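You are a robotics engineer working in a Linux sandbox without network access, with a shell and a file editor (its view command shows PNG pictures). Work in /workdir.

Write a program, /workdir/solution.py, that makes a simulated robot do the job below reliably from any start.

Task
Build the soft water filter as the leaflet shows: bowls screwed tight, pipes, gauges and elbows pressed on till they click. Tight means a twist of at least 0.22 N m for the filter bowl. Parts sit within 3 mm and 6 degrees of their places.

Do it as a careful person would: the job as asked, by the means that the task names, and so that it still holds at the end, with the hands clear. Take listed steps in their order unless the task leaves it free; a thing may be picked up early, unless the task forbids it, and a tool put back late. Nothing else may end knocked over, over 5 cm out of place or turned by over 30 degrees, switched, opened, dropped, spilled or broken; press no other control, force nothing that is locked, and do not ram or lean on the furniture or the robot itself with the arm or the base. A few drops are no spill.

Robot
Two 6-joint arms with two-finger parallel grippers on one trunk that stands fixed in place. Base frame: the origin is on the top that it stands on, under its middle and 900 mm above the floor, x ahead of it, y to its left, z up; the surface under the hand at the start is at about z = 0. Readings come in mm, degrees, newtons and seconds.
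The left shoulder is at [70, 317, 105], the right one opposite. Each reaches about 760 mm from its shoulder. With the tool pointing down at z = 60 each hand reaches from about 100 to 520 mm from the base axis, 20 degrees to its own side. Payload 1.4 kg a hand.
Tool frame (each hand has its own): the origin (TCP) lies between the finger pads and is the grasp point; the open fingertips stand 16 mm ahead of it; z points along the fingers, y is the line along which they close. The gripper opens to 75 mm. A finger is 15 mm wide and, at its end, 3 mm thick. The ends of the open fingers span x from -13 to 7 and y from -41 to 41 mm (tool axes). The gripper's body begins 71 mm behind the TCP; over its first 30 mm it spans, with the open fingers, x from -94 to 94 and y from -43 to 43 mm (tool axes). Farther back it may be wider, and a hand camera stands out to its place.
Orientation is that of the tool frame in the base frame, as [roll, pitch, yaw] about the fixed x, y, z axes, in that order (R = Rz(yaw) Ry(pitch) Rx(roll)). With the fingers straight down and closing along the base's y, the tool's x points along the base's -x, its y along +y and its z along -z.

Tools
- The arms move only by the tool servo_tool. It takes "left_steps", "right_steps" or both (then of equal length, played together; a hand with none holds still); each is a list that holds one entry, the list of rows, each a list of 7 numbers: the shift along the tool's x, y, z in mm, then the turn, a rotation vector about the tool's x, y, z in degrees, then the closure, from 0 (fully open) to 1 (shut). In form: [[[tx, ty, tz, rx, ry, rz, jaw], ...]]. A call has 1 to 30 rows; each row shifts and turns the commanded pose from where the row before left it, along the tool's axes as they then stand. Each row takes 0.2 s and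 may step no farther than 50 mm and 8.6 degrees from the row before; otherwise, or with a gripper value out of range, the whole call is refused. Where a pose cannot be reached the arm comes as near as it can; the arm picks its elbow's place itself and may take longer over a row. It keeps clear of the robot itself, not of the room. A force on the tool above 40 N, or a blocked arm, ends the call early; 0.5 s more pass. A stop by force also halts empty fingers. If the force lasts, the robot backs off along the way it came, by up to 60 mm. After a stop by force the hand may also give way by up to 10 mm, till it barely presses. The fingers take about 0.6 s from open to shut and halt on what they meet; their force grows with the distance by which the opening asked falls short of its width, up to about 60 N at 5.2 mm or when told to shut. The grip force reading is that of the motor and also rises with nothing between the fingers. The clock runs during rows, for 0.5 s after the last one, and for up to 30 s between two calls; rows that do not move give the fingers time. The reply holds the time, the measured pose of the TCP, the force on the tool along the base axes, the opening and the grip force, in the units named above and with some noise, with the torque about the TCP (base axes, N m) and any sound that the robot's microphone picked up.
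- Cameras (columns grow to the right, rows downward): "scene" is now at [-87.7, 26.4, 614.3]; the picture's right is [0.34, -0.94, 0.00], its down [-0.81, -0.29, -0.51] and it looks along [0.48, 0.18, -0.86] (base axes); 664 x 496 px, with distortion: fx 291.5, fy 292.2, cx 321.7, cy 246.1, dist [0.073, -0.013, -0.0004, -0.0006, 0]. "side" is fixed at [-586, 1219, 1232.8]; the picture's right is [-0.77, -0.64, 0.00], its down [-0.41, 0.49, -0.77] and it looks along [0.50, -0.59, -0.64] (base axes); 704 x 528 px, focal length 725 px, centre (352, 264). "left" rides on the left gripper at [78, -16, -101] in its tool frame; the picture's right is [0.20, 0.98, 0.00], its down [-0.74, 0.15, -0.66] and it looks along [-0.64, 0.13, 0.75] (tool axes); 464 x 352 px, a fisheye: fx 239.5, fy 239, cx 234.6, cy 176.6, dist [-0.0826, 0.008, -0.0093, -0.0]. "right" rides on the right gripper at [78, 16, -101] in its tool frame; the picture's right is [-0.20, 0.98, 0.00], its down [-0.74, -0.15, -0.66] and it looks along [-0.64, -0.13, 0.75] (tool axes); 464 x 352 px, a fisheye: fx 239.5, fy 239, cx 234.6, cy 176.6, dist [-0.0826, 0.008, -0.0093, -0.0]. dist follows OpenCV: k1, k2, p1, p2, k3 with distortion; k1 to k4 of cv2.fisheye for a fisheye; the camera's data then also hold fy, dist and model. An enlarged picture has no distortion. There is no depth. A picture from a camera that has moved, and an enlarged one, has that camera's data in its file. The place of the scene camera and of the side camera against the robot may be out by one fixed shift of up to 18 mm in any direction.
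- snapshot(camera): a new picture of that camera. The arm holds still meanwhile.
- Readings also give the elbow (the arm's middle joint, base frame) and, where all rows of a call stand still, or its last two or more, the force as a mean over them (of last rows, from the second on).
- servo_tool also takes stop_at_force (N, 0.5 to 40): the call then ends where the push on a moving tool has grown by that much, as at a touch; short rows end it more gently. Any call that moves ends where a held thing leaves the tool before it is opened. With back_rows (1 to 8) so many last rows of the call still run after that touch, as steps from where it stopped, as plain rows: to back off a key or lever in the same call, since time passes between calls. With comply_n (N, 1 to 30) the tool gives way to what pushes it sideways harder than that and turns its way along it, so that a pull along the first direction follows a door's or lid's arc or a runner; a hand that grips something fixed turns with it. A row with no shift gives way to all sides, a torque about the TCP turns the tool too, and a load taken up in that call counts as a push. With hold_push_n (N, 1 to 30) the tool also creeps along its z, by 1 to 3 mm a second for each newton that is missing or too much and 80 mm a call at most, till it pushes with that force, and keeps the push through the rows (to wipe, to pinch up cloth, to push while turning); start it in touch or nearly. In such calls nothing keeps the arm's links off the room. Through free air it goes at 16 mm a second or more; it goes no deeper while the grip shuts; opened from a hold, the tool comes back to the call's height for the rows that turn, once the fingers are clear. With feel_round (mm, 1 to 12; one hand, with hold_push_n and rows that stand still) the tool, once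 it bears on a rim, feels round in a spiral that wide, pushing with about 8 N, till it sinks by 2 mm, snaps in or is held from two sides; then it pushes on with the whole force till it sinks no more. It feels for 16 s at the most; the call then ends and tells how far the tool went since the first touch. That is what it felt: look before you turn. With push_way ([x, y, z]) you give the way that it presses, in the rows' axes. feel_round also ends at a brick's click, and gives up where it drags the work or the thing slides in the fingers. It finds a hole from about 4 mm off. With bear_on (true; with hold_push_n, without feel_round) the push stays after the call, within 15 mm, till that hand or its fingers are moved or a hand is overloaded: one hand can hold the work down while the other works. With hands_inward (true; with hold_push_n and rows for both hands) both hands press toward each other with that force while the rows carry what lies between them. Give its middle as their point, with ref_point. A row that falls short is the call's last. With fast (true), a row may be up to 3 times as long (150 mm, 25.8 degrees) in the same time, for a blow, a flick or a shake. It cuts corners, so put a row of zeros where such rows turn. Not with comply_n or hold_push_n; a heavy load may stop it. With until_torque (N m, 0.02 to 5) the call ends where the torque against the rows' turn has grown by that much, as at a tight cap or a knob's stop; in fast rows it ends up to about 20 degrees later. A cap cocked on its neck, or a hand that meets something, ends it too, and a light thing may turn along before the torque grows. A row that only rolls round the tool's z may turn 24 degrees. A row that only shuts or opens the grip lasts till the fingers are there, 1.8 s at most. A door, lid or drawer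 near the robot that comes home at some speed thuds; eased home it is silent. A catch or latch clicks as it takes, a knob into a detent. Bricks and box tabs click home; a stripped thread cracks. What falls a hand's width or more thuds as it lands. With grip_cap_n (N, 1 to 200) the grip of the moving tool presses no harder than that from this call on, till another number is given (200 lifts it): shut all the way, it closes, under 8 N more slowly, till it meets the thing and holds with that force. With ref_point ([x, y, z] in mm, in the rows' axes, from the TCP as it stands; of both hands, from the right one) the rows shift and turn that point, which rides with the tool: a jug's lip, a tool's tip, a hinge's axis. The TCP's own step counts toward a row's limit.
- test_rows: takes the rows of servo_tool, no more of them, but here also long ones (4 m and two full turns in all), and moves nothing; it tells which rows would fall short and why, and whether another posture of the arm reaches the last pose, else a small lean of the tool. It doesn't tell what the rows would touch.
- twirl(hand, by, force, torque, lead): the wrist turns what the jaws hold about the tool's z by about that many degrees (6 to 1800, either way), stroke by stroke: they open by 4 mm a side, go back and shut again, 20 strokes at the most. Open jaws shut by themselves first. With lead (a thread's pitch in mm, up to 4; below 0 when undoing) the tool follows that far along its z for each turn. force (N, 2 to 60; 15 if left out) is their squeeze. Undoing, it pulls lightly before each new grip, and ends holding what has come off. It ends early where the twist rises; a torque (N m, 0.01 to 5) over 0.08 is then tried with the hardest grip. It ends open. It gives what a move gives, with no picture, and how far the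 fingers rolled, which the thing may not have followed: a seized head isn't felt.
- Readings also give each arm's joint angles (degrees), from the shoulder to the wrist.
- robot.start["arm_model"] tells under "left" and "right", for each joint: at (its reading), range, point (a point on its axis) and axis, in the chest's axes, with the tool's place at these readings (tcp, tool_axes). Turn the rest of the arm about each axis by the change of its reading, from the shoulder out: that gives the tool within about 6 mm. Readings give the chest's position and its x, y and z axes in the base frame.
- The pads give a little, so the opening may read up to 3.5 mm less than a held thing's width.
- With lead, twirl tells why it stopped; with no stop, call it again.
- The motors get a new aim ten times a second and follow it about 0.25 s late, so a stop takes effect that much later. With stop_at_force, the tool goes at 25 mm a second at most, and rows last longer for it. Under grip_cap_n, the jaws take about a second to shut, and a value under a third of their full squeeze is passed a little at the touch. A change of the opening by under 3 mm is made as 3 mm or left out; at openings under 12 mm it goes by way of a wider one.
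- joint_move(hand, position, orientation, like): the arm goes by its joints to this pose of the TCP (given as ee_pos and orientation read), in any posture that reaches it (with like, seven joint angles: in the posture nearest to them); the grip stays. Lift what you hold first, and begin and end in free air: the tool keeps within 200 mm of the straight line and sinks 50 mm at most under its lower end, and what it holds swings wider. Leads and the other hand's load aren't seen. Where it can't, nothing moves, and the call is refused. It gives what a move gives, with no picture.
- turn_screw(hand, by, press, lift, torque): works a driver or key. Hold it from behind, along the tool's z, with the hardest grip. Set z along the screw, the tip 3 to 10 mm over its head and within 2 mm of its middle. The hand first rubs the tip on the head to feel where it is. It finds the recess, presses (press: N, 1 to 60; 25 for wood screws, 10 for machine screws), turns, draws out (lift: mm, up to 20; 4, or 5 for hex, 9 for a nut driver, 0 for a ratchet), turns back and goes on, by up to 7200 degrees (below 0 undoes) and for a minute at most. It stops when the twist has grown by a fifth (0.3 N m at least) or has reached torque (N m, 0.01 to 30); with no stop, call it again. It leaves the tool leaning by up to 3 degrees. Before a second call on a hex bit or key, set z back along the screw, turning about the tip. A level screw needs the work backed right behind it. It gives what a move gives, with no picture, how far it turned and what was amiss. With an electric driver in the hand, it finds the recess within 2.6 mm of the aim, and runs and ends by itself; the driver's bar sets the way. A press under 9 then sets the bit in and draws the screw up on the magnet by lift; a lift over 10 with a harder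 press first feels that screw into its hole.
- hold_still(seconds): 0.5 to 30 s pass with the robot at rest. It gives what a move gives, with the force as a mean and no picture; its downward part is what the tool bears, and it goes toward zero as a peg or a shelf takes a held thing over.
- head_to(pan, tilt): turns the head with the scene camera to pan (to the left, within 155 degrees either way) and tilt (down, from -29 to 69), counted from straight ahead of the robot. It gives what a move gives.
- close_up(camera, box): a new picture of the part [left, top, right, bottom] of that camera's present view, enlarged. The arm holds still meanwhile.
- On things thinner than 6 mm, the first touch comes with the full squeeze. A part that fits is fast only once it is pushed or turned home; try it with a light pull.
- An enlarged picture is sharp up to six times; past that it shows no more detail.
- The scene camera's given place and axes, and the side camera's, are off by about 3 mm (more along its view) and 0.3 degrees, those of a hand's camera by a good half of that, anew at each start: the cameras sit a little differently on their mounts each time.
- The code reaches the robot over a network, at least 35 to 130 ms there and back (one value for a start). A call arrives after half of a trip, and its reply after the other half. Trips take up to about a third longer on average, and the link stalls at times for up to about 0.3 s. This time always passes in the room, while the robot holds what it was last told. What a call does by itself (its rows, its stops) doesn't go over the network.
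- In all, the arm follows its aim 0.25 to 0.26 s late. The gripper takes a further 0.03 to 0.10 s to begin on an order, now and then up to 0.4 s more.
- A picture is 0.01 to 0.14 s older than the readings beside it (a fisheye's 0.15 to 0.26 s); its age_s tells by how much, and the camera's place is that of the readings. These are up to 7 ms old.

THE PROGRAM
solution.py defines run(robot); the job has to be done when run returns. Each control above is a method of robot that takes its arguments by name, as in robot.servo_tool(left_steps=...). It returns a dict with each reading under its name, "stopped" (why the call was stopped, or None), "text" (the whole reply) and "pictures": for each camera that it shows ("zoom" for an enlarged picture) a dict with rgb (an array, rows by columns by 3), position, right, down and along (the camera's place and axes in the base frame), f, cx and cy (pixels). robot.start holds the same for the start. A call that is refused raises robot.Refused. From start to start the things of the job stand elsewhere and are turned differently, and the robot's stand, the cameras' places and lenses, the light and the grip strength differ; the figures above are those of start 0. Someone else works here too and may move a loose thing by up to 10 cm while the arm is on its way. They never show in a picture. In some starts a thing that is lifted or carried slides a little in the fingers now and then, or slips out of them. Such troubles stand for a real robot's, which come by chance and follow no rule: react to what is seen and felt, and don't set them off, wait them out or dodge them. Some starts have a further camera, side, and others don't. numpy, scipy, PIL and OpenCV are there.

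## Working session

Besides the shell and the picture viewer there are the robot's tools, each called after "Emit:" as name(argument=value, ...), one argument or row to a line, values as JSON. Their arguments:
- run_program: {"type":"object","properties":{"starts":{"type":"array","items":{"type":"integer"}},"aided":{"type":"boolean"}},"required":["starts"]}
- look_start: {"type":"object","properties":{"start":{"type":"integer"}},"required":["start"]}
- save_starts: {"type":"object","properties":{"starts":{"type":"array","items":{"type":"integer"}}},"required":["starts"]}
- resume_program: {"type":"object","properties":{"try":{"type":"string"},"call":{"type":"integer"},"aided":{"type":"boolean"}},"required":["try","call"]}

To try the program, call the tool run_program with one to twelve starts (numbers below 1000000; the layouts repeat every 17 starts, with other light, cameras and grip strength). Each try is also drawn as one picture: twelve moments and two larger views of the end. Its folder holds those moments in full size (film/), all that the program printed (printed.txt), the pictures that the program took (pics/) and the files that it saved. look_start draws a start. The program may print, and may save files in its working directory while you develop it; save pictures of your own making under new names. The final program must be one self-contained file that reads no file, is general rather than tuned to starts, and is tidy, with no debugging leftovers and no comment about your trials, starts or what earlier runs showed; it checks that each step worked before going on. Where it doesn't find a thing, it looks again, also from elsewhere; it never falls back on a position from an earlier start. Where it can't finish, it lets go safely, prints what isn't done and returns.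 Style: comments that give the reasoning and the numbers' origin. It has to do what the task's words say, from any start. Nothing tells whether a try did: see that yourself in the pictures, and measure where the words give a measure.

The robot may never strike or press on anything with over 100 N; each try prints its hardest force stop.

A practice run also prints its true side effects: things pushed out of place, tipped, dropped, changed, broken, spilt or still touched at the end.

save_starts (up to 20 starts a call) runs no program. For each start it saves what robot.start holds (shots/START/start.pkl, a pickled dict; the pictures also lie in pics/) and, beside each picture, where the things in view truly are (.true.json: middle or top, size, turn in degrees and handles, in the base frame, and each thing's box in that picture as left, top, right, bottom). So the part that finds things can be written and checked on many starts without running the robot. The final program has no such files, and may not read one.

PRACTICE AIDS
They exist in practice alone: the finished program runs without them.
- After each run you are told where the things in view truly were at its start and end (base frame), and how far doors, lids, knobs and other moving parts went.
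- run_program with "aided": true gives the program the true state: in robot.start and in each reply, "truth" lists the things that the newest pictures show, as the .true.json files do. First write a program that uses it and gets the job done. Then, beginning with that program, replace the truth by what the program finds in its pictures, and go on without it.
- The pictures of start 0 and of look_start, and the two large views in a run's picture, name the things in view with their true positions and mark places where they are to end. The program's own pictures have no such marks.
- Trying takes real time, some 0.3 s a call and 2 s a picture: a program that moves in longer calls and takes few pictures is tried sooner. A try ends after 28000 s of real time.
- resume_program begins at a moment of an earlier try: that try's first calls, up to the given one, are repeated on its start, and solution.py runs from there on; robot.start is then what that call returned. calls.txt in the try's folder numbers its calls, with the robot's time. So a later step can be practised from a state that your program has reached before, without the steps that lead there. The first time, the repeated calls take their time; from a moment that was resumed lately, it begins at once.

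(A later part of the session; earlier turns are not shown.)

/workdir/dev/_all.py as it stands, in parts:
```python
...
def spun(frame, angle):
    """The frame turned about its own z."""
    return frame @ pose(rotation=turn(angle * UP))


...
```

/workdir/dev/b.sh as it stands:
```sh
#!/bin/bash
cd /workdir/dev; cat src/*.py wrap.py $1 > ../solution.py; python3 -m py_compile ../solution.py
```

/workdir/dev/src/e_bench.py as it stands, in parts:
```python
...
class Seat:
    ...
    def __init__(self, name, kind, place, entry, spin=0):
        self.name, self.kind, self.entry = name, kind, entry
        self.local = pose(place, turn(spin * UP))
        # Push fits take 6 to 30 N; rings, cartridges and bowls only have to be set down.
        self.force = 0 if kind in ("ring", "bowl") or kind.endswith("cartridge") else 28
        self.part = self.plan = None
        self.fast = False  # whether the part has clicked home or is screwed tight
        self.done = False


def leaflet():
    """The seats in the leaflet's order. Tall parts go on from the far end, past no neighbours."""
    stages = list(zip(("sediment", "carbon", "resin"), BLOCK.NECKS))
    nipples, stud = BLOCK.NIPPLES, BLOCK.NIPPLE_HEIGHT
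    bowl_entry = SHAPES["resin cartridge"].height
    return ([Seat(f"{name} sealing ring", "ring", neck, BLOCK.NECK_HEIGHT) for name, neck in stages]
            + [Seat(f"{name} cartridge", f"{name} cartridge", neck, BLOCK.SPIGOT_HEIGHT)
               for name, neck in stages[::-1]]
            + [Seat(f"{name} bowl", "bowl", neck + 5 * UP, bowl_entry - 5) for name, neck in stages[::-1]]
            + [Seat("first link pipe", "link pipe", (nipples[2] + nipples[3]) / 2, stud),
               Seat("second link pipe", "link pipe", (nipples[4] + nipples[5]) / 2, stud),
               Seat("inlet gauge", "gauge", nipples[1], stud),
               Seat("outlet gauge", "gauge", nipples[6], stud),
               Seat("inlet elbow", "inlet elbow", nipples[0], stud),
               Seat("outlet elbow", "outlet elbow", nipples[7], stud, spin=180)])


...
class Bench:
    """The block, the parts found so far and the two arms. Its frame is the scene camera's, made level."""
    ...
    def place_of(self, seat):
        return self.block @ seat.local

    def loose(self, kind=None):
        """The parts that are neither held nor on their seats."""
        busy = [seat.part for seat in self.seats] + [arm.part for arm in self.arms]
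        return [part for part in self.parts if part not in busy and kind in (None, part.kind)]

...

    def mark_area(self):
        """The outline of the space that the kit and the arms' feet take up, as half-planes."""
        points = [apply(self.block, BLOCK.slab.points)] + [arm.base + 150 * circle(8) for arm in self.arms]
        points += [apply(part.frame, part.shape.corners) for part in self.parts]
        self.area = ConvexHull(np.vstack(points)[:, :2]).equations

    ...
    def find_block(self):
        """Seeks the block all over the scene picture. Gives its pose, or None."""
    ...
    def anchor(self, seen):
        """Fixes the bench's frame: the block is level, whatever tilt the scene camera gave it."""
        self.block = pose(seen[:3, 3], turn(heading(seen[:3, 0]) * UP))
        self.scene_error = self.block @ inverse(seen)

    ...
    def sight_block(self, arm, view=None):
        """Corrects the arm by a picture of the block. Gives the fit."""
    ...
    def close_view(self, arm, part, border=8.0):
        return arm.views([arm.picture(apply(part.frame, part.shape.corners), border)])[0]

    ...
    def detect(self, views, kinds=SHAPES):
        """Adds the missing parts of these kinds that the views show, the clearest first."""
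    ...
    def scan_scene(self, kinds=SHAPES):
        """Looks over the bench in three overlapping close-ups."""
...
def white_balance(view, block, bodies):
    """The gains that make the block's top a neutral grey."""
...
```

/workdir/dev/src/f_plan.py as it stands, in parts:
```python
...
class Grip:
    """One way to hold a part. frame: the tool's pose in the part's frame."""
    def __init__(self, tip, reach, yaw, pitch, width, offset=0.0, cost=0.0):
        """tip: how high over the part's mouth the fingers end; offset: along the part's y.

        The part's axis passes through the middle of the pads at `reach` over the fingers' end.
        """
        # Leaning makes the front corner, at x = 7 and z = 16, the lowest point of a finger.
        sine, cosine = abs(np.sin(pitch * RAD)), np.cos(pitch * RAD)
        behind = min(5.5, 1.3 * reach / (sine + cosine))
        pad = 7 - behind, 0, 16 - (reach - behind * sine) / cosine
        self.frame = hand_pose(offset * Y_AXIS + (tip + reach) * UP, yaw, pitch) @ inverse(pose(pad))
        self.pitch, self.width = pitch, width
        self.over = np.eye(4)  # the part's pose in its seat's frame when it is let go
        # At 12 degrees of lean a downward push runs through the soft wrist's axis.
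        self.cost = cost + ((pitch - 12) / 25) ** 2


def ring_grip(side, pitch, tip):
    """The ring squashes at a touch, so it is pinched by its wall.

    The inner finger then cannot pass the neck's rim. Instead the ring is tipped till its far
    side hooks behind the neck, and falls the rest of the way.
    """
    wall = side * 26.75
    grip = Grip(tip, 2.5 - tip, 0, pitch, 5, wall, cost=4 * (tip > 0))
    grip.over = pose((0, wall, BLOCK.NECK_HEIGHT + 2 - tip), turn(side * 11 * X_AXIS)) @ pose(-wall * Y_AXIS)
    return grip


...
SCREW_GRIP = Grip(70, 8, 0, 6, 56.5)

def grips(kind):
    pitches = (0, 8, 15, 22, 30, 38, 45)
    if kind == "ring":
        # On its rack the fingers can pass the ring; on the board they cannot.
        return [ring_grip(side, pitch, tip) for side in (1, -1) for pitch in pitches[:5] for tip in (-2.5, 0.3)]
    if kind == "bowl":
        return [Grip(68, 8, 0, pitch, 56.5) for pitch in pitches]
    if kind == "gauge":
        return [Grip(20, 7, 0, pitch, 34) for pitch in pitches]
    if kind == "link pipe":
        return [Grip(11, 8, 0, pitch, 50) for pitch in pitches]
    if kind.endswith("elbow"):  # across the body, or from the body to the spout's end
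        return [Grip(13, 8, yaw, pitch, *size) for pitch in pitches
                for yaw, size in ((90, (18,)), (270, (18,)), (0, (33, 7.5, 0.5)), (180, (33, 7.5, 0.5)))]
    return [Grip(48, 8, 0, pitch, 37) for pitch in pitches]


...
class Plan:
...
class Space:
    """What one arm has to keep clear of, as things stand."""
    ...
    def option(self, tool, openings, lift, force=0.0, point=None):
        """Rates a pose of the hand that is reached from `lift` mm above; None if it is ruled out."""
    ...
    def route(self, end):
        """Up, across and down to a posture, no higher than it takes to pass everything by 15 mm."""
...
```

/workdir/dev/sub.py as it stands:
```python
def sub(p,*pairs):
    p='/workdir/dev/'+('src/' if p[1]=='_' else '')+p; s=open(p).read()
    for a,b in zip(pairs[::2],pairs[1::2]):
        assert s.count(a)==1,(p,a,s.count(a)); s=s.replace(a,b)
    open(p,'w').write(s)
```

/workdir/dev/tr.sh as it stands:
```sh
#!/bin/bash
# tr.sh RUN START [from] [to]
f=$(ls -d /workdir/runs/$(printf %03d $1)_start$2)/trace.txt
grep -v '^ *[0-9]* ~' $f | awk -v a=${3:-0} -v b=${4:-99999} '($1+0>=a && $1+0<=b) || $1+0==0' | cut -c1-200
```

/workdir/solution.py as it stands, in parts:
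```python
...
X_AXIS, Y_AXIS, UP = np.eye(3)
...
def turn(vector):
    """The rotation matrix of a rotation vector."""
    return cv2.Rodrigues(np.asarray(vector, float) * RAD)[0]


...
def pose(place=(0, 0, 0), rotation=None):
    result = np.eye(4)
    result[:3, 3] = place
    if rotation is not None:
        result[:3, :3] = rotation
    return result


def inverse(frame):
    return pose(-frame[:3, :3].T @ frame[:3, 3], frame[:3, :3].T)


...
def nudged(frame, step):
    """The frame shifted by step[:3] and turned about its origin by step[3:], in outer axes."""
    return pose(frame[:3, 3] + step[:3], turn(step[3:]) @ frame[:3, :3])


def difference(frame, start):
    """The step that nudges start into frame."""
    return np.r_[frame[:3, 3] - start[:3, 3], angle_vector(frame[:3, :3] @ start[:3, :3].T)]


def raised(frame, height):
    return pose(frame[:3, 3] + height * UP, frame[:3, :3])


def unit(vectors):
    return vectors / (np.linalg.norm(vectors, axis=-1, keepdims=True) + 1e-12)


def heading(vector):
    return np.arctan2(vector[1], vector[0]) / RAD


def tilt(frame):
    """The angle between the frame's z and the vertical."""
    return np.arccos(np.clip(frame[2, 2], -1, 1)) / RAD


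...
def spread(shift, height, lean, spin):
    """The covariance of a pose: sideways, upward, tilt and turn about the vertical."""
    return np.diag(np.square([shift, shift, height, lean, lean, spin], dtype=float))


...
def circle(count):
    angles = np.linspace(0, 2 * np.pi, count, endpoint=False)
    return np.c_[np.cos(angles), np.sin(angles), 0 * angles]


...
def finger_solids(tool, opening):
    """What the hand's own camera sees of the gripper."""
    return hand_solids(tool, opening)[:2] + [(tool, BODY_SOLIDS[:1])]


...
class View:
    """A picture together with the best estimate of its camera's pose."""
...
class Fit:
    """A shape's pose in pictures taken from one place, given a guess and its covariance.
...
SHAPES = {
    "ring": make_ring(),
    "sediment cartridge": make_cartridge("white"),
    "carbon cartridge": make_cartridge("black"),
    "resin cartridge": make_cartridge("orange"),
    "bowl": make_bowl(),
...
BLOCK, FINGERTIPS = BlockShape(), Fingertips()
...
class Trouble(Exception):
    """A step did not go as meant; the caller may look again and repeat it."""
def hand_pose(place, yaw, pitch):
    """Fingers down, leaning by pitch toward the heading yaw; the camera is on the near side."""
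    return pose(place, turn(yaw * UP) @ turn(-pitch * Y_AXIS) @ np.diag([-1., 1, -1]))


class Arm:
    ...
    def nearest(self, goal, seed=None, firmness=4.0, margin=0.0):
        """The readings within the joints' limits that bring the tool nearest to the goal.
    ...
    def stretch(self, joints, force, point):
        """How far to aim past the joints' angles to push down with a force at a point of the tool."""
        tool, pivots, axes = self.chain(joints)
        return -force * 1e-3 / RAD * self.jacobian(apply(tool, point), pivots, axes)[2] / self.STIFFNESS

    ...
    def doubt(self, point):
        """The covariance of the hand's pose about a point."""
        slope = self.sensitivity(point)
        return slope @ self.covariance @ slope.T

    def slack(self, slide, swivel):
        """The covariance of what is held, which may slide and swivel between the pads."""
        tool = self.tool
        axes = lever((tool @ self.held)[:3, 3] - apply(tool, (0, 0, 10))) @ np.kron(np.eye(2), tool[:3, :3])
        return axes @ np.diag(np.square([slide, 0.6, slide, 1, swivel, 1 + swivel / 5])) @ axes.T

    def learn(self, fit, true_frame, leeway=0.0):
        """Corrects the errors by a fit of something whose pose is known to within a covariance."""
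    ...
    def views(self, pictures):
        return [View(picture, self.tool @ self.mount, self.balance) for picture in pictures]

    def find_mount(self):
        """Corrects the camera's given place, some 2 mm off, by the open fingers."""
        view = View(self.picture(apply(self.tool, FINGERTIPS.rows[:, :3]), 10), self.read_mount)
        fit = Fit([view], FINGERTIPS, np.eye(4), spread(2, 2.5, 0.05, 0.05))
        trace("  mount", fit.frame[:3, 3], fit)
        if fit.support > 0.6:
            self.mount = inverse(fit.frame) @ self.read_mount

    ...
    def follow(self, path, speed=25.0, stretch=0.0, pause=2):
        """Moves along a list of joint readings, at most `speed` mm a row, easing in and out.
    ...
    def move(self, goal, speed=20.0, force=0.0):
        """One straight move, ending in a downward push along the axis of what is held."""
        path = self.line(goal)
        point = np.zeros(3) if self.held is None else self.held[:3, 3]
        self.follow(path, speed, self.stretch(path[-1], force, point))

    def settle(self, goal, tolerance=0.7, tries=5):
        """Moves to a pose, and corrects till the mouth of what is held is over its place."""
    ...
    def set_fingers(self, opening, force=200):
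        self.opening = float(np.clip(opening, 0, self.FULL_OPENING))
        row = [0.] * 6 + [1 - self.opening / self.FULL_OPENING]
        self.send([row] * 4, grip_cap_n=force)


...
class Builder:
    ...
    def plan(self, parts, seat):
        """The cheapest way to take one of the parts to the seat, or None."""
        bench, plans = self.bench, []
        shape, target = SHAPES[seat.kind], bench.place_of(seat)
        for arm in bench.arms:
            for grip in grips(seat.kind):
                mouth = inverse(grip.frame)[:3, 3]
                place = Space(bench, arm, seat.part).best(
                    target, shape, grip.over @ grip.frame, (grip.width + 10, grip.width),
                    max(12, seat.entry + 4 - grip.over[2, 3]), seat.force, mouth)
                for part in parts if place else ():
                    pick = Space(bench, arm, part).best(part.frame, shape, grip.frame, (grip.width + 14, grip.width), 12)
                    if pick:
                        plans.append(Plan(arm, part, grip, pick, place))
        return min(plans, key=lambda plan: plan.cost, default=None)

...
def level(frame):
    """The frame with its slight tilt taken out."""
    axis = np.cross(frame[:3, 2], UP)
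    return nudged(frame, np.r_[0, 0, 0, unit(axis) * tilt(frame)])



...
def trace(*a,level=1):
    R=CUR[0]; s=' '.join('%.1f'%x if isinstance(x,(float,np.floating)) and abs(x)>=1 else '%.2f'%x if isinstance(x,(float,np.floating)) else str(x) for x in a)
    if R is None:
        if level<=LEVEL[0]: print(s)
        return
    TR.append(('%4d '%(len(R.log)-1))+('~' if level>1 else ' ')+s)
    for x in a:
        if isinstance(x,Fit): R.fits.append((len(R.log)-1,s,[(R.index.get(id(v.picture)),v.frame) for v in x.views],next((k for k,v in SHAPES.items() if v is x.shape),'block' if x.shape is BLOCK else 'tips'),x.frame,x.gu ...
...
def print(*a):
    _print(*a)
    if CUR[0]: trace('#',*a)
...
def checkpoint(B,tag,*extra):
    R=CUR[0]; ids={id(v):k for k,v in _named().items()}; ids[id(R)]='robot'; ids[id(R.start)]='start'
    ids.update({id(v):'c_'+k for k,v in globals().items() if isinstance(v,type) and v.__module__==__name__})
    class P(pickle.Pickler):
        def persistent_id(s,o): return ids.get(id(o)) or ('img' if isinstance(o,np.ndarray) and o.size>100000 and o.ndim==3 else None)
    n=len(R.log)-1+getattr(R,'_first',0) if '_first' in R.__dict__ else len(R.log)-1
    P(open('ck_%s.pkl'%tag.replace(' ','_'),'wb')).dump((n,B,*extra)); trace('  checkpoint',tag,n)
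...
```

```bash
cd /workdir/dev; cat > src/g_steps.py <<'E'
# ---------------------------------------------------------------------------
# The work
# ---------------------------------------------------------------------------

class Builder:
    HOVER = 14.0  # the fingertips or the carried mouth stay this far over things until they are seen close up
    ATTEMPTS = 10  # for each seat

    def __init__(self, robot):
        self.robot, self.bench = robot, Bench(robot)

    # ----- getting about

    def travel(self, arm, goal):
        """Takes the hand to a pose (or as near as it gets), with the other hand out of the way."""
        for other in self.bench.arms:
            if other is not arm:
                self.park(other)
        arm.parked = False
        self.go(arm, arm.nearest(goal, None, 0.3, 1.5))

    def go(self, arm, joints):
        arm.follow(Space(self.bench, arm).route(joints), speed=30)

    def park(self, arm):
        """Folds the arm high over its own foot, turned a little outward."""
        if not arm.parked:
            yaw = 35 * np.sign(arm.base[1])
            joints = arm.nearest(hand_pose(arm.base + turn(yaw * UP) @ (220, 0, 200), yaw, 12), None, 0.3, 3)
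            if self.bench.block is None:
                arm.move(raised(arm.tool, max(0, 200 - arm.tool[2, 3])))
                arm.follow([joints])
            else:
                self.go(arm, joints)
            arm.parked = True

    def look_from(self, arm, point, height, swing=0, pitch=15):
        """Puts the hand over a point, swung from the heading in which the arm points."""
        self.travel(arm, hand_pose((*point[:2], self.bench.board + height), heading(point - arm.base) + swing, pitch))

    def over(self, tool, part, gap=HOVER):
        """The tool's pose raised till the fingertips, 16 mm ahead, are a gap over the part."""
        return raised(tool, part.top + gap + 16 - tool[2, 3])

    # ----- taking stock

    def locate_block(self):
        bench = self.bench
        pan, down = self.robot.start["head pan, tilt"]
        for head in (None, (pan + 25, down), (pan - 25, down), (pan - 55, down), (pan, down - 15)):
            if head:
                self.robot.head_to(pan=head[0], tilt=head[1])
            seen = bench.find_block()
            if seen is not None:
                return bench.anchor(seen)
        raise Trouble("the filter block is not to be seen")

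    def calibrate(self, arm):
        """Learns the camera's place from the fingertips, and the arm's errors from the block."""
        bench, good = self.bench, 0
        nearer = unit((arm.base - bench.block[:3, 3]) * (1, 1, 0))
        far = np.linalg.norm((arm.base - bench.block[:3, 3])[:2])
        point = bench.block[:3, 3] + nearer * max(20, far - 400)
        for height, swing, pitch in ((170, 0, 20), (140, 35, 12), (130, -35, 12), (130, 0, 35), (150, 0, 25)):
            self.look_from(arm, point, height, swing, pitch)
            picture = arm.picture()
            if not good:
                arm.find_mount()
                arm.balance = white_balance(View(picture, arm.tool @ arm.mount), bench.block, bench.bodies(BLOCK))
            good += bench.sight_block(arm, arm.views([picture])[0]).good
            if good == 4:
                return
        if good < 2:
            raise Trouble(f"the {arm.side} hand's camera does not find the block")

    def search(self, kinds):
        """Looks for missing parts: from the head, and then with the hands from all over the bench."""
        bench = self.bench
        for arm in bench.arms:
            self.park(arm)
        bench.scan_scene(kinds)
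        for swing in (0, 40, -40):
            for y in (330, -330, 120, -120):
                if not any(map(bench.missing, kinds)):
                    return
                point = bench.block[:3, 3] + (-70, y, 0)
                arm = min(bench.arms, key=lambda arm: np.linalg.norm(arm.base - point))
                self.look_from(arm, point, 170, swing, 10)
                bench.detect(arm.views([arm.picture()]), kinds)

    def prepare(self):
        bench = self.bench
        for arm in bench.arms:
            self.park(arm)
        self.locate_block()
        bench.scan_scene()
        for arm in bench.arms[::-1]:
            self.calibrate(arm)
        if any(map(bench.missing, SHAPES)):
            self.search(SHAPES)
        bench.mark_area()

    # ----- picking

    def plan(self, parts, seat):
        """The cheapest way to take one of the parts to the seat."""
        bench, plans = self.bench, []
        period, target = SHAPES[seat.kind].period, bench.place_of(seat)
        for arm in bench.arms:
            around_seat, around_parts = Space(bench, arm, seat.part), [Space(bench, arm, part) for part in parts]
            for grip in grips(seat.kind):
                places = around_seat.options(target, period, grip.over @ grip.frame, (grip.width + 10, grip.width),
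                                             max(12, seat.entry + 4 - grip.over[2, 3]), seat.force, grip.mouth)
                for part, space in zip(parts, around_parts) if places else ():
                    picks = space.options(part.frame, period, grip.frame, (grip.width + 14, grip.width), 12)
                    plans += [Plan(arm, part, grip, pick, place) for pick in picks for place in places]
        if not plans:
            raise Trouble(f"no hand can take the {seat.kind} to its place")
        return min(plans, key=lambda plan: plan.cost)

    def inspect(self, arm, part, shift):
        """Measures a loose part from close by. One that stands on the board also corrects the arm."""
        bench = self.bench
        spin = 8 if part.shape.period else 0.01
        leeway = spread(shift, 0.8, 0.5, spin) if part.upright else spread(shift, shift, 3, spin)
        view = bench.close_view(arm, part, 8 + 2 * shift)
        fit = Fit([view], part.shape, part.frame, leeway + arm.doubt(part.frame[:3, 3]), bench.bodies(part))
        trace("  inspect", part.kind, difference(fit.frame, part.frame), fit.frame[:3, 3], fit)
        if fit.quality < 0.4:
            bench.forget(part)
            raise Trouble(f"the {part.kind} is not where it was")
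        seen = inverse(arm.tool) @ fit.frame
        arm.learn(fit, part.frame, leeway)
        part.frame = level(arm.tool @ seen) if part.upright else arm.tool @ seen

    def pick(self, plan):
        bench, arm, part, grip = self.bench, plan.arm, plan.part, plan.grip
        part.frame = plan.pick.tool @ inverse(grip.frame)
        self.travel(arm, self.over(plan.pick.tool, part))
        arm.set_fingers(grip.width + 16)
        bench.sight_block(arm)
        self.inspect(arm, part, 4)
        arm.settle(self.over(part.frame @ grip.frame, part, 2), 2)
        self.inspect(arm, part, 1.5)
        arm.settle(raised(part.frame @ grip.frame, -grip.sink), 1)
        self.grasp(arm, grip)
        arm.part, arm.held = part, inverse(arm.tool) @ part.frame
        self.see_held(arm)

    def grasp(self, arm, grip):
        arm.set_fingers(0, grip.force)
        trace("  gripped", arm.width, arm.reading[arm.side + "_grasp_force"])
        if not grip.fits(arm.width):
            raise Trouble("the fingers have missed")

    def see_held(self, arm):
        """Measures how the part sits in the fingers.

        A small swivel hardly shows, so the part is taken to sit as it did, unless the
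        picture clearly tells that it has slid.
        """
        part = arm.part
        part.frame = arm.tool @ arm.held
        view = self.bench.close_view(arm, part, 12)
        bodies = finger_solids(arm.tool, arm.width + 1) + [(self.bench.block, BLOCK.solids)]
        guess = arm.tool @ arm.held
        fit = Fit([view], part.shape, guess, arm.slack(1.2, 4 if part.kind == "ring" else 0.6), bodies)
        if fit.support < 0.9:
            slid = Fit([view], part.shape, guess, arm.slack(5, 10), bodies)
            trace("  slid?", part.kind, difference(slid.frame, guess), slid, fit.support)
            fit = slid if slid.support > fit.support + 0.08 else fit
        trace("  held", part.kind, difference(fit.frame, guess), (inverse(arm.tool) @ fit.frame)[:3, 3], fit)
        if fit.support < 0.5:
            raise Trouble(f"the {part.kind} does not show in the fingers")
        arm.held = inverse(arm.tool) @ fit.frame

    def release(self, arm):
        if arm.part:
            arm.part.frame = arm.tool @ arm.held
        arm.part = arm.held = None
        arm.set_fingers(arm.width + 13)

    # ----- setting on

    def seated_tool(self, seat):
        """The pose of the hand, turned about as planned, at which what it holds is on the seat."""
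        plan = seat.plan
        tools = [spun(self.bench.place_of(seat), spin) @ plan.grip.over @ inverse(plan.arm.held)
                 for spin in range(0, 360, plan.part.shape.period or 1)]
        return max(tools, key=lambda tool: np.trace(tool[:3, :3].T @ plan.place.tool[:3, :3]))

    def aim(self, seat, height):
        """Brings the held part to a height over its seat, looking till it is there."""
        arm = seat.plan.arm
        for looks in range(4):
            self.bench.sight_block(arm)
            self.see_held(arm)
            goal = self.seated_tool(seat)
            offset = (arm.tool @ arm.held - raised(goal, height) @ arm.held)[:3, 3]
            trace("  offset", offset)
            if np.linalg.norm(offset[:2]) < 0.7 + 0.25 * looks and abs(offset[2]) < 3:
                break
            arm.settle(raised(goal, height))
        return goal

    def lower(self, seat, entry, end):
        """Lowers the held part past the entry of a guide. Where it bears on the rim, tries beside."""
        arm = seat.plan.arm
        # The chamfers catch from about 1.5 mm off.
        for beside in np.vstack([np.zeros((2, 3)), 1.5 * circle(4)]):
            goal = self.aim(seat, entry + 3)
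            aside = nudged(goal, np.r_[beside, 0, 0, 0])
            if beside.any():
                arm.settle(raised(aside, entry + 2))
            # Aiming 7 mm too low presses with 5 N, under which the hand sinks by 2 mm.
            arm.move(raised(aside, entry - 7), 5)
            height = (arm.tool - goal)[2, 3]
            trace("  entered", entry, height, arm.reading[arm.side + "_force"])
            if height < entry - 4:
                arm.move(raised(goal, end), 8)
                height = (arm.tool - goal)[2, 3]
                trace("  lowered", end, (arm.tool @ arm.held - goal @ arm.held)[:3, 3], arm.reading[arm.side + "_force"])
                if height < end + 4:
                    return goal
            arm.settle(raised(goal, entry + 3), 2)
        raise Trouble(f"the {seat.kind} does not go on")

    def set_on(self, seat):
        """Carries the held part to its seat, sets it on and makes it fast as far as one grip does."""
        plan, arm = seat.plan, seat.plan.arm
        arm.move(raised(arm.tool, 20))
        self.travel(arm, raised(self.seated_tool(seat), seat.entry + self.HOVER))
        if seat.kind == "ring":
            goal = self.aim(seat, seat.entry + 3)
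            arm.settle(goal)
            trace("  lowered", (arm.tool @ arm.held - goal @ arm.held)[:3, 3])
        elif seat.kind == "bowl":
            self.lower(seat, seat.entry, THREAD + 3)
            goal = self.aim(seat, THREAD + 3)
        else:
            goal = self.lower(seat, seat.entry, 0)
        seat.part, arm.part = arm.part, None
        seat.part.frame = self.bench.place_of(seat)
        if seat.kind == "bowl":
            seat.part.frame = raised(seat.part.frame, THREAD)
            arm.move(raised(goal, THREAD - 1), 5, 2)
            self.stroke(seat, raised(goal, THREAD - 1))
        elif seat.force:
            self.press(seat, goal)
        self.release(arm)
        arm.move(self.over(arm.tool, seat.part))

    # ----- making fast

    def press(self, seat, goal):
        """Pushes harder step by step till the part clicks."""
        arm = seat.plan.arm
        clicks = arm.clicks
        for force in range(8, seat.force + 1, 4):
            arm.move(goal, 5, force)
            trace("  pressed", force, (arm.tool @ arm.held - goal @ arm.held)[:3, 3], arm.reading[arm.side + "_force"], arm.width)
            seat.fast = arm.clicks > clicks
            if seat.fast:
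                break
        arm.move(goal, 5)

    def press_again(self, seat):
        """Takes a new grip on a part that has righted itself on its nipples, and presses."""
        plan, arm = seat.plan, seat.plan.arm
        arm.set_fingers(plan.grip.width + 12)
        arm.settle(raised(plan.place.tool, 2), 1)
        self.grasp(arm, plan.grip)
        arm.held = inverse(plan.grip.frame)
        self.press(seat, plan.place.tool)
        self.release(arm)
        arm.move(self.over(arm.tool, seat.part))

    def circling(self, seat, tool):
        """The poses, 5 degrees apart, through which the hand can go clockwise round the seat."""
        arm, axis, tools = seat.plan.arm, self.bench.place_of(seat), []
        space = Space(self.bench, arm, seat.part)
        for angle in range(5, 161, 5):
            turned = spun(axis, -angle) @ inverse(axis) @ tool
            if not space.option(turned, (SCREW_GRIP.width + 13, SCREW_GRIP.width), 5):
                break
            tools.append(turned)
        return tools

    def stroke(self, seat, start):
        """Turns the gripped bowl on, pressing lightly, till the wrist's way ends or it is tight.

        Once the bowl meets the ring, the twist grows by 0.012 N m a degree. The reading includes
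        the wrist's friction, so 0.33 N m are asked beyond what it reads while the bowl runs free.
        """
        arm, tools = seat.plan.arm, self.circling(seat, start)
        while tools and not seat.fast:
            free = np.median([0.08] + seat.twists)
            count = 1 if arm.twist > free + 0.08 else 3
            path = [arm.joints]
            for tool in tools[:count]:
                path.append(arm.nearest(tool, path[-1]))
            arm.follow(path[1:], 25, arm.stretch(path[-1], 3, arm.held[:3, 3]), pause=1)
            tools = tools[count:]
            if seat.part.frame[2, 3] > self.bench.place_of(seat)[2, 3] + 2.5:
                seat.twists.append(arm.twist)
            seat.fast = arm.twist > free + 0.33
            trace("  twist", len(tools), arm.twist, free, (arm.tool - start)[2, 3], arm.width, level=1 if arm.twist > free + 0.08 else 2)
        arm.move(arm.tool, 5)

    def screw(self, seat):
        """Takes a new grip on the bowl, as far anticlockwise as pays, and turns it on."""
        arm, axis = seat.plan.arm, self.bench.place_of(seat)
        upright = pose((*axis[:2, 3], seat.part.frame[2, 3]), turn(heading(axis[:3, 3] - arm.base) * UP))
        starts = [spun(upright, angle) @ SCREW_GRIP.frame for angle in (80, 60, 40, 20)]
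        start = max(starts, key=lambda tool: len(self.circling(seat, tool)))
        arm.set_fingers(SCREW_GRIP.width + 14)
        if arm.tool[2, 3] < start[2, 3] + 10:  # still round the bowl
            path = [arm.joints]
            for tool in self.circling(seat, raised(start, 2))[::-1]:
                if difference(tool, arm.tool)[5] > 0:
                    path.append(arm.nearest(tool, path[-1]))
            arm.follow(path, 35, pause=0)
        else:
            self.travel(arm, self.over(start, seat.part))
        arm.settle(start, 1)
        self.grasp(arm, SCREW_GRIP)
        arm.held = inverse(SCREW_GRIP.frame)
        self.stroke(seat, start)
        self.release(arm)

    def flatten(self, seat):
        """Presses a ring that hangs askew down its neck, with a fingertip on either side."""
        bench, arm, ring = self.bench, seat.plan.arm, seat.part
        space, options = Space(bench, arm, ring), []
        for pitch in (0, 8, 15, 22, 30):
            options += space.options(bench.place_of(seat), 0, Grip(4, 2, 0, pitch, 51).frame, (51, 51), 20)
        if not options:
            raise Trouble("the ring cannot be pressed down")
        uphill = unit(-ring.frame[:2, 2])
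        tool = min(options, key=lambda option: option.cost - 8 * abs(option.tool[:2, 1] @ uphill)).tool
        arm.set_fingers(51)
        self.travel(arm, raised(tool, 25))
        bench.sight_block(arm)
        arm.settle(raised(tool, 14))
        arm.move(tool, 5, 2)
        trace("  flattened", (arm.tool - tool)[:3, 3], arm.reading[arm.side + "_force"])
        arm.move(raised(tool, 30))

    def review(self, seat):
        """Measures the part on its seat. Gives its height over it; one that is off it is loose again."""
        bench, arm, part = self.bench, seat.plan.arm, seat.part
        place = bench.place_of(seat)
        bench.sight_block(arm)
        view, bodies = bench.close_view(arm, part, 14), bench.bodies(part)
        fit = Fit([view], part.shape, part.frame, spread(1, 1.5, 1.5, 3), bodies)
        if fit.support < 0.75:
            askew = Fit([view], part.shape, raised(part.frame, 4), spread(3, 4, 8, 5), bodies)
            trace("  askew?", (askew.frame - place)[:3, 3], tilt(askew.frame), askew, fit.support)
            fit = askew if askew.support > fit.support + 0.05 else fit
        offset = (fit.frame - place)[:3, 3]
        trace("  review", offset, tilt(fit.frame), heading(fit.frame[:3, 0]) - heading(place[:3, 0]), fit)
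        part.frame = fit.frame
        if fit.support < 0.5 and not seat.fast:
            bench.forget(part)
            raise Trouble(f"the {part.kind} does not show on its seat")
        if np.linalg.norm(offset[:2]) > (6 if part.kind == "ring" else 3.5) and not seat.fast:
            seat.part, part.upright = None, False
            raise Trouble(f"the {part.kind} is beside its seat")
        return offset[2]

    def complete(self, seat):
        """Takes up the work on a seat from whatever state it is in."""
        bench = self.bench
        if not seat.part:
            if not any(arm.part for arm in bench.arms):
                if any(map(bench.missing, SHAPES)):
                    self.search(SHAPES)
                seat.plan = plan = self.plan(bench.loose(seat.kind), seat)
                trace("SEAT", seat.name, plan.arm.side, plan.part.frame[:3, 3], "pitch", plan.grip.pitch, "yaw", heading(plan.pick.tool[:3, 1]) - 90, heading(plan.place.tool[:3, 1]) - 90, "cost", plan.grip.cost, plan.pick.cost, plan.place.cost)
                self.pick(plan)
            self.set_on(seat)
        else:
            self.travel(seat.plan.arm, self.over(seat.plan.place.tool, seat.part))
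        for _ in range(16 if seat.kind == "bowl" else 3):
            height = self.review(seat)
            seated = height < 2.2 and tilt(seat.part.frame) < 4.5
            if seat.kind == "bowl":
                seat.done = seat.fast = seat.fast and seated
            else:
                seat.done = seat.fast if seat.force else seated
            if seat.done:
                seat.plan.arm.move(self.over(seat.plan.arm.tool, seat.part))
                return
            if seat.kind == "bowl":
                self.screw(seat)
            elif seat.kind == "ring":
                self.flatten(seat)
            elif seat.force:
                self.press_again(seat)
            else:
                break
        seat.part.upright, seat.part = False, None
        raise Trouble(f"the {seat.name} does not sit as it should")

    # ----- the whole job

    def recover(self, seat):
        """After trouble, a hand that has lost its part opens, and an empty one draws back."""
        for arm in self.bench.arms:
            if arm.part and not seat.plan.grip.fits(arm.width):
                self.bench.forget(arm.part)
                arm.part = None
            if not arm.part and not arm.parked:
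                self.release(arm)
                arm.move(raised(arm.tool, 40))

    def build(self):
        self.prepare()
        for seat in self.bench.seats:
            checkpoint(self, seat.name)
            for _ in range(self.ATTEMPTS):
                try:
                    self.recover(seat)  if _ else None
                    self.complete(seat)
                    break
                except Trouble as trouble:
                    print(f"{seat.name}: {trouble}")
            else:
                break
        for arm in self.bench.arms:
            self.park(arm)


def run(robot):
    builder = Builder(robot)
    try:
        builder.build()
    except Trouble as trouble:
        print(trouble)
    undone = [seat.name for seat in builder.bench.seats if not seat.done]
    print("Not done: " + ", ".join(undone) if undone else "The filter is built.")
E
python3 - <<'E'
from sub import sub
sub('f_plan.py',
'''        self.pitch, self.width = pitch, width
''','''        self.mouth = inverse(self.frame)[:3, 3]  # in the tool's frame
        self.pitch, self.width, self.force, self.sink = pitch, width, 200, 0.0
''',
'''        self.cost = cost + ((pitch - 12) / 25) ** 2
''','''        self.cost = cost + ((pitch - 12) / 25) ** 2

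    def fits(self, width):
        """Whether the fingers hold the part; the pads give by up to 3.5 mm."""
        return max(1.0, self.width - 6) < width < self.width + 2.5
''',
'''    grip.over = pose((0, wall''','''    grip.force, grip.sink = 15, 1.5 * (tip > 0)
    grip.over = pose((0, wall''')
sub('e_bench.py',
'''        self.done = False
''','''        self.done, self.twists = False, []
''',
'''else 28''','''else 32''',
'''"ring", neck, BLOCK.NECK_HEIGHT)''','''"ring", neck, 7)''',
'''    def mark_area(self):''','''    def forget(self, part):
        self.parts.remove(part)
        for seat in self.seats:
            if seat.part is part:
                seat.part, seat.fast, seat.done = None, False, False

    def mark_area(self):''',
'''def leaflet():''','''THREAD = 7.7  # a bowl that is set on its neck stands this far over its seat


def leaflet():''')
sub('f_plan.py','max(12, seat.entry' if False else 'def grips(kind):','def grips(kind):')
sub('g_steps.py','max(12, seat.entry + 4 - grip.over[2, 3])','max(12, seat.entry + 4)')
E
cat > e8.py <<'E'
Builder.ATTEMPTS=4
E
./b.sh e8.py; python3 -m pyflakes ../solution.py 2>/dev/null | head
```

```text
(no output)
```

Emit:
run_program(
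  starts=[20,21,22,23],
)

```text
start 20: the program ran to its end; ended at 1320 s after 778 calls; force stops 0; side effects: cf bowl2 is still touched; picture: runs/020_start20/film.png
truly, at the start (base frame, mm): filter block middle [335.0, 180.0, 35.0], turned -90.0 degrees; sealing ring middle [340.0, -155.0, 19.0], turned -90.0 degrees; sediment cartridge middle [350.0, 480.0, 47.0], turned -90.0 degrees; sealing ring middle [340.0, -240.0, 19.0], turned -90.0 degrees; carbon cartridge middle [350.0, 565.0, 47.0], turned -90.0 degrees; sealing ring middle [440.0, -240.0, 19.0], turned -90.0 degrees; resin cartridge middle [350.0, 395.0, 47.0], turned -90.0 degrees; filter bowl middle [445.0, 395.0, 55.0], turned -90.0 degrees; filter bowl middle [445.0, 480.0, 55.0], turned -90.0 degrees; filter bowl middle [445.0, 565.0, 55.0], turned -90.0 degrees; inlet elbow middle [250.0, 558.0, 26.0], turned -90.0 degrees; outlet elbow middle [250.0, -238.0, 26.0], turned -90.0 degrees; pressure gauge middle [250.0, 480.0, 27.0], turned -90.0 degrees; link pipe middle [250.0, 402.0, 25.0], turned -90.0 degrees; pressure gauge middle [250.0, -160.0, 27.0], turned -90.0 degrees; link pipe middle [440.0, -150.0, 25.0], turned -90.0 degrees
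truly, at the end (base frame, mm): filter block middle [334.0, 180.0, 35.0], turned -90.0 degrees; sealing ring middle [366.0, 271.0, 42.0], turned -15.0 degrees; sediment cartridge middle [367.0, 270.0, 77.0], turned -120.0 degrees; sealing ring middle [366.0, 181.0, 42.0], turned -40.0 degrees; carbon cartridge middle [367.0, 180.0, 77.0], turned -120.0 degrees; sealing ring middle [365.0, 91.0, 42.0], turned -60.0 degrees; resin cartridge middle [367.0, 90.0, 77.0], turned -138.0 degrees; filter bowl middle [366.0, 180.0, 90.0], turned -117.0 degrees; filter bowl middle [366.0, 90.0, 90.0], turned 139.0 degrees; filter bowl middle [243.0, 416.0, 156.0], turned -84.0 degrees; inlet elbow middle [250.0, 558.0, 26.0], turned -90.0 degrees; outlet elbow middle [250.0, -237.0, 26.0], turned -90.0 degrees; pressure gauge middle [250.0, 480.0, 27.0], turned -90.0 degrees; link pipe middle [250.0, 402.0, 25.0], turned -90.0 degrees; pressure gauge middle [250.0, -160.0, 27.0], turned -90.0 degrees; link pipe middle [440.0, -150.0, 25.0], turned -90.0 degrees
carbon sealing ring: the right hand does not get to its place
sediment bowl: the left hand does not get to its place
sediment bowl: the left hand does not get to its place
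sediment bowl: the left hand does not get to its place
sediment bowl: the left hand does not get to its place
Not done: sediment bowl, first link pipe, second link pipe, inlet gauge, outlet gauge, inlet elbow, outlet elbow
cpu 184

start 21: the program ran to its end; ended at 1939 s after 1209 calls; force stops 0; side effects: cf link0 is still touched; picture: runs/020_start21/film.png
truly, at the start (base frame, mm): filter block middle [335.0, 180.0, 35.0], turned -90.0 degrees; sealing ring middle [340.0, -155.0, 19.0], turned -90.0 degrees; sediment cartridge middle [350.0, 480.0, 47.0], turned -90.0 degrees; sealing ring middle [340.0, -240.0, 19.0], turned -90.0 degrees; carbon cartridge middle [350.0, 565.0, 47.0], turned -90.0 degrees; sealing ring middle [440.0, -240.0, 19.0], turned -90.0 degrees; resin cartridge middle [350.0, 395.0, 47.0], turned -90.0 degrees; filter bowl middle [445.0, 395.0, 55.0], turned -90.0 degrees; filter bowl middle [445.0, 480.0, 55.0], turned -90.0 degrees; filter bowl middle [445.0, 565.0, 55.0], turned -90.0 degrees; inlet elbow middle [250.0, 558.0, 26.0], turned -90.0 degrees; outlet elbow middle [250.0, -238.0, 26.0], turned -90.0 degrees; pressure gauge middle [250.0, 480.0, 27.0], turned -90.0 degrees; link pipe middle [250.0, 402.0, 25.0], turned -90.0 degrees; pressure gauge middle [250.0, -160.0, 27.0], turned -90.0 degrees; link pipe middle [440.0, -150.0, 25.0], turned -90.0 degrees
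truly, at the end (base frame, mm): filter block middle [337.0, 179.0, 35.0], turned -90.0 degrees; sealing ring middle [369.0, 269.0, 42.0], turned -18.0 degrees; sediment cartridge middle [369.0, 269.0, 77.0], turned -120.0 degrees; sealing ring middle [370.0, 179.0, 42.0], turned -46.0 degrees; carbon cartridge middle [369.0, 179.0, 77.0], turned -105.0 degrees; sealing ring middle [368.0, 91.0, 42.0], turned -54.0 degrees; resin cartridge middle [369.0, 90.0, 77.0], turned -135.0 degrees; filter bowl middle [369.0, 179.0, 90.0], turned -114.0 degrees; filter bowl middle [369.0, 89.0, 90.0], turned 126.0 degrees; filter bowl middle [369.0, 269.0, 90.0], turned -149.0 degrees; inlet elbow middle [251.0, 557.0, 26.0], turned -90.0 degrees; outlet elbow middle [251.0, -238.0, 26.0], turned -90.0 degrees; pressure gauge middle [251.0, 480.0, 27.0], turned -90.0 degrees; link pipe middle [251.0, 432.0, 180.0], turned -55.0 degrees; pressure gauge middle [251.0, -160.0, 27.0], turned -90.0 degrees; link pipe middle [441.0, -150.0, 25.0], turned -90.0 degrees
first link pipe: the left hand does not get to its place
first link pipe: the left hand does not get to its place
first link pipe: the link pipe does not go on
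first link pipe: the left hand does not get to its place
Not done: first link pipe, second link pipe, inlet gauge, outlet gauge, inlet elbow, outlet elbow
cpu 211

start 22: the program ran to its end; ended at 2271 s after 1591 calls; force stops 0; side effects: cf link0 is still touched; picture: runs/020_start22/film.png
truly, at the start (base frame, mm): filter block middle [319.0, 191.0, 35.0], turned -90.0 degrees; sealing ring middle [324.0, -144.0, 19.0], turned -90.0 degrees; sediment cartridge middle [334.0, 491.0, 47.0], turned -90.0 degrees; sealing ring middle [324.0, -229.0, 19.0], turned -90.0 degrees; carbon cartridge middle [334.0, 576.0, 47.0], turned -90.0 degrees; sealing ring middle [424.0, -229.0, 19.0], turned -90.0 degrees; resin cartridge middle [334.0, 406.0, 47.0], turned -90.0 degrees; filter bowl middle [429.0, 406.0, 55.0], turned -90.0 degrees; filter bowl middle [429.0, 491.0, 55.0], turned -90.0 degrees; filter bowl middle [429.0, 576.0, 55.0], turned -90.0 degrees; inlet elbow middle [234.0, 568.0, 26.0], turned -90.0 degrees; outlet elbow middle [234.0, -227.0, 26.0], turned -90.0 degrees; pressure gauge middle [234.0, 491.0, 27.0], turned -90.0 degrees; link pipe middle [234.0, 413.0, 25.0], turned -90.0 degrees; pressure gauge middle [234.0, -149.0, 27.0], turned -90.0 degrees; link pipe middle [424.0, -139.0, 25.0], turned -90.0 degrees
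truly, at the end (base frame, mm): filter block middle [321.0, 192.0, 35.0], turned -90.0 degrees; sealing ring middle [352.0, 283.0, 42.0], turned -29.0 degrees; sediment cartridge middle [353.0, 282.0, 77.0], turned -119.0 degrees; sealing ring middle [352.0, 193.0, 42.0], turned -45.0 degrees; carbon cartridge middle [353.0, 193.0, 77.0], turned -106.0 degrees; sealing ring middle [351.0, 103.0, 42.0], turned -61.0 degrees; resin cartridge middle [353.0, 103.0, 77.0], turned -150.0 degrees; filter bowl middle [353.0, 192.0, 90.0], turned 155.0 degrees; filter bowl middle [352.0, 102.0, 90.0], turned 136.0 degrees; filter bowl middle [353.0, 282.0, 90.0], turned -180.0 degrees; inlet elbow middle [235.0, 569.0, 26.0], turned -90.0 degrees; outlet elbow middle [235.0, -226.0, 26.0], turned -90.0 degrees; pressure gauge middle [235.0, 492.0, 27.0], turned -90.0 degrees; link pipe middle [248.0, 417.0, 187.0], turned -56.0 degrees; pressure gauge middle [235.0, -148.0, 27.0], turned -90.0 degrees; link pipe middle [425.0, -138.0, 25.0], turned -90.0 degrees
sediment bowl: the bowl is not where it was
first link pipe: the link pipe does not go on
first link pipe: the link pipe does not go on
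first link pipe: the left hand does not get to its place
first link pipe: the left hand does not get to its place
Not done: first link pipe, second link pipe, inlet gauge, outlet gauge, inlet elbow, outlet elbow
cpu 245

start 23: the program ran to its end; ended at 1371 s after 802 calls; force stops 0; side effects: cf bowl2 is still touched; picture: runs/020_start23/film.png
truly, at the start (base frame, mm): filter block middle [335.0, 180.0, 35.0], turned -90.0 degrees; sealing ring middle [340.0, -155.0, 19.0], turned -90.0 degrees; sediment cartridge middle [350.0, 480.0, 47.0], turned -90.0 degrees; sealing ring middle [340.0, -240.0, 19.0], turned -90.0 degrees; carbon cartridge middle [350.0, 565.0, 47.0], turned -90.0 degrees; sealing ring middle [440.0, -240.0, 19.0], turned -90.0 degrees; resin cartridge middle [350.0, 395.0, 47.0], turned -90.0 degrees; filter bowl middle [445.0, 395.0, 55.0], turned -90.0 degrees; filter bowl middle [445.0, 480.0, 55.0], turned -90.0 degrees; filter bowl middle [445.0, 565.0, 55.0], turned -90.0 degrees; inlet elbow middle [250.0, 558.0, 26.0], turned -90.0 degrees; outlet elbow middle [250.0, -238.0, 26.0], turned -90.0 degrees; pressure gauge middle [250.0, 480.0, 27.0], turned -90.0 degrees; link pipe middle [250.0, 402.0, 25.0], turned -90.0 degrees; pressure gauge middle [250.0, -160.0, 27.0], turned -90.0 degrees; link pipe middle [440.0, -150.0, 25.0], turned -90.0 degrees
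truly, at the end (base frame, mm): filter block middle [335.0, 179.0, 35.0], turned -90.0 degrees; sealing ring middle [367.0, 269.0, 42.0], turned -13.0 degrees; sediment cartridge middle [367.0, 269.0, 77.0], turned -120.0 degrees; sealing ring middle [367.0, 179.0, 42.0], turned -44.0 degrees; carbon cartridge middle [366.0, 179.0, 77.0], turned -105.0 degrees; sealing ring middle [366.0, 90.0, 42.0], turned -51.0 degrees; resin cartridge middle [366.0, 89.0, 77.0], turned -135.0 degrees; filter bowl middle [367.0, 179.0, 90.0], turned -134.0 degrees; filter bowl middle [366.0, 89.0, 90.0], turned 155.0 degrees; filter bowl middle [253.0, 405.0, 181.0], turned -57.0 degrees; inlet elbow middle [250.0, 557.0, 26.0], turned -90.0 degrees; outlet elbow middle [250.0, -238.0, 26.0], turned -90.0 degrees; pressure gauge middle [250.0, 480.0, 27.0], turned -90.0 degrees; link pipe middle [250.0, 402.0, 25.0], turned -90.0 degrees; pressure gauge middle [250.0, -160.0, 27.0], turned -90.0 degrees; link pipe middle [440.0, -150.0, 25.0], turned -90.0 degrees
sediment bowl: the bowl is not where it was
sediment bowl: the left hand does not get to its place
sediment bowl: the left hand does not get to its place
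sediment bowl: the left hand does not get to its place
the left arm was stopped: out of reach
Not done: sediment bowl, first link pipe, second link pipe, inlet gauge, outlet gauge, inlet elbow, outlet elbow
cpu 198
```

```bash
cd /workdir/dev; f=../runs/020_start20/trace.txt; grep -n "#\|SEAT" $f | cut -c1-150; n=$(grep "checkpoint sediment bowl" $f | awk '{print $1}'); ./tr.sh 20 20 $n $((n+70)) | cut -c1-160
```

```text
112:  45  SEAT sediment sealing ring left [ 330.8 -150.5   18.5] pitch 22 yaw -45.0 30.0 cost 0.16 1.6 2.9
135:  90  SEAT carbon sealing ring right [ 331.  -235.6   18.5] pitch 30 yaw 15.0 60.0 cost 0.52 1.6 2.7
164: 149  # carbon sealing ring: the right hand does not get to its place
170: 155  SEAT resin sealing ring right [ 431.1 -235.7   18.5] pitch 30 yaw 15.0 45.0 cost 0.52 1.7 3.1
191: 189  SEAT resin cartridge left [342.  400.5  11.2] pitch 15 yaw 15.0 -30.0 cost 0.01 0.00 0.00
214: 226  SEAT carbon cartridge left [340.7 568.8  11.7] pitch 8 yaw -0.03 -30.0 cost 0.03 0.39 0.00
233: 253  SEAT sediment cartridge left [341.2 484.5  11.5] pitch 15 yaw 30.0 -0.02 cost 0.01 0.00 0.00
258: 298  SEAT resin bowl left [435.5 483.7  12.1] pitch 22 yaw 89.9 -45.0 cost 0.16 0.47 0.13
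395: 520  SEAT carbon bowl left [435.6 398.9  11.8] pitch 22 yaw -0.04 -30.0 cost 0.16 0.51 0.16
520: 717  SEAT sediment bowl left [436.8 568.6  12. ] pitch 30 yaw 29.9 -0.02 cost 0.52 0.54 0.15
537: 750  # sediment bowl: the left hand does not get to its place
543: 759  # sediment bowl: the left hand does not get to its place
549: 768  # sediment bowl: the left hand does not get to its place
555: 777  # sediment bowl: the left hand does not get to its place
557: 778  # Not done: sediment bowl, first link pipe, second link pipe, inlet gauge, outlet gauge, inlet elbow, outlet elbow
 717    checkpoint sediment bowl 717
 717  SEAT sediment bowl left [436.8 568.6  12. ] pitch 30 yaw 29.9 -0.02 cost 0.52 0.54 0.15
 720    block left [0. 0. 0. 0. 0. 0.] s0.00 c0.00 v0.00 q0.00 n0
 721    inspect bowl [-1.4  1.9 -0.1 -0.3 -0.3  0. ] [435.4 570.5  12. ] s0.84 c0.81 v1.00 q0.73 n123
 727    inspect bowl [ 0.3 -0.2 -0.2 -0.1 -0.  -0. ] [435.7 570.2  11.8] s0.81 c0.69 v1.00 q0.64 n119
 733    gripped 54.1 57.7
 734    slid? bowl [-0.4  1.5 -0.3  1.1 -0.9 -0.9] s0.74 c0.71 v0.85 q0.59 n93 0.83
 734    held bowl [-0.8  1.1 -0.1  0.1 -0.1 -0.1] [37.5  0.  73.8] s0.83 c0.72 v0.81 q0.67 n99
 737    block left [-1.1 -0.4  0.7 -0.  -0.  -0. ] s0.97 c0.93 v0.08 q0.15 n39
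 738    slid? bowl [ 0.7  0.4 -0.2  0.5 -1.2 -0.4] s0.83 c0.80 v0.85 q0.71 n104 0.82
 738    held bowl [ 0.8  0.4 -0.3  0.5 -1.1 -0. ] [37.   0.4 74.4] s0.82 c0.81 v0.84 q0.71 n102
 738    offset [-3.  -0.7  3.4]
 744    block left [-0.9  0.9  0.4  0.  -0.   0.2] s0.97 c0.91 v0.08 q0.14 n37
 745    slid? bowl [ 0.1  0.   0.1  0.1 -0.2 -0.1] s0.84 c0.80 v0.84 q0.72 n104 0.82
 745    held bowl [ 0.1 -0.   0.1  0.1 -0.1 -0. ] [36.9  0.4 74.4] s0.82 c0.80 v0.84 q0.71 n102
 745    offset [-0.3 -0.3 -3.7]
 750  # sediment bowl: the left hand does not get to its place
 753    block left [-0.9  0.7  0.5 -0.  -0.   0.2] s0.93 c0.91 v0.08 q0.14 n37
 754    slid? bowl [-0.   0.1  0.   0.   0.  -0. ] s0.80 c0.81 v0.84 q0.69 n99 0.80
 754    held bowl [-0.   0.1  0.   0.   0.  -0. ] [36.9  0.4 74.3] s0.80 c0.81 v0.84 q0.69 n99
 754    offset [-3.2  0.5  4.3]
 759  # sediment bowl: the left hand does not get to its place
 762    block left [-0.8 -0.6  0.7 -0.1 -0.  -0.1] s0.97 c0.90 v0.08 q0.15 n39
 763    slid? bowl [ 0.   0.   0.  -0.  -0.1  0. ] s0.81 c0.81 v0.84 q0.70 n100 0.81
 763    held bowl [ 0.  0.  0. -0. -0. -0.] [36.9  0.5 74.3] s0.81 c0.81 v0.84 q0.70 n100
 763    offset [-3.  -1.3  4.4]
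 768  # sediment bowl: the left hand does not get to its place
 771    block left [-1.  -0.6  0.7 -0.1 -0.  -0. ] s0.95 c0.92 v0.08 q0.14 n38
 772    slid? bowl [-0. -0.  0.  0. -0. -0.] s0.81 c0.81 v0.84 q0.70 n101 0.81
 772    held bowl [-0. -0.  0.  0. -0. -0.] [36.9  0.5 74.3] s0.81 c0.81 v0.84 q0.70 n101
 772    offset [-1.6 -0.7  6.2]
 777  # sediment bowl: the left hand does not get to its place
 778  # Not done: sediment bowl, first link pipe, second link pipe, inlet gauge, outlet gauge, inlet elbow, outlet elbow
```

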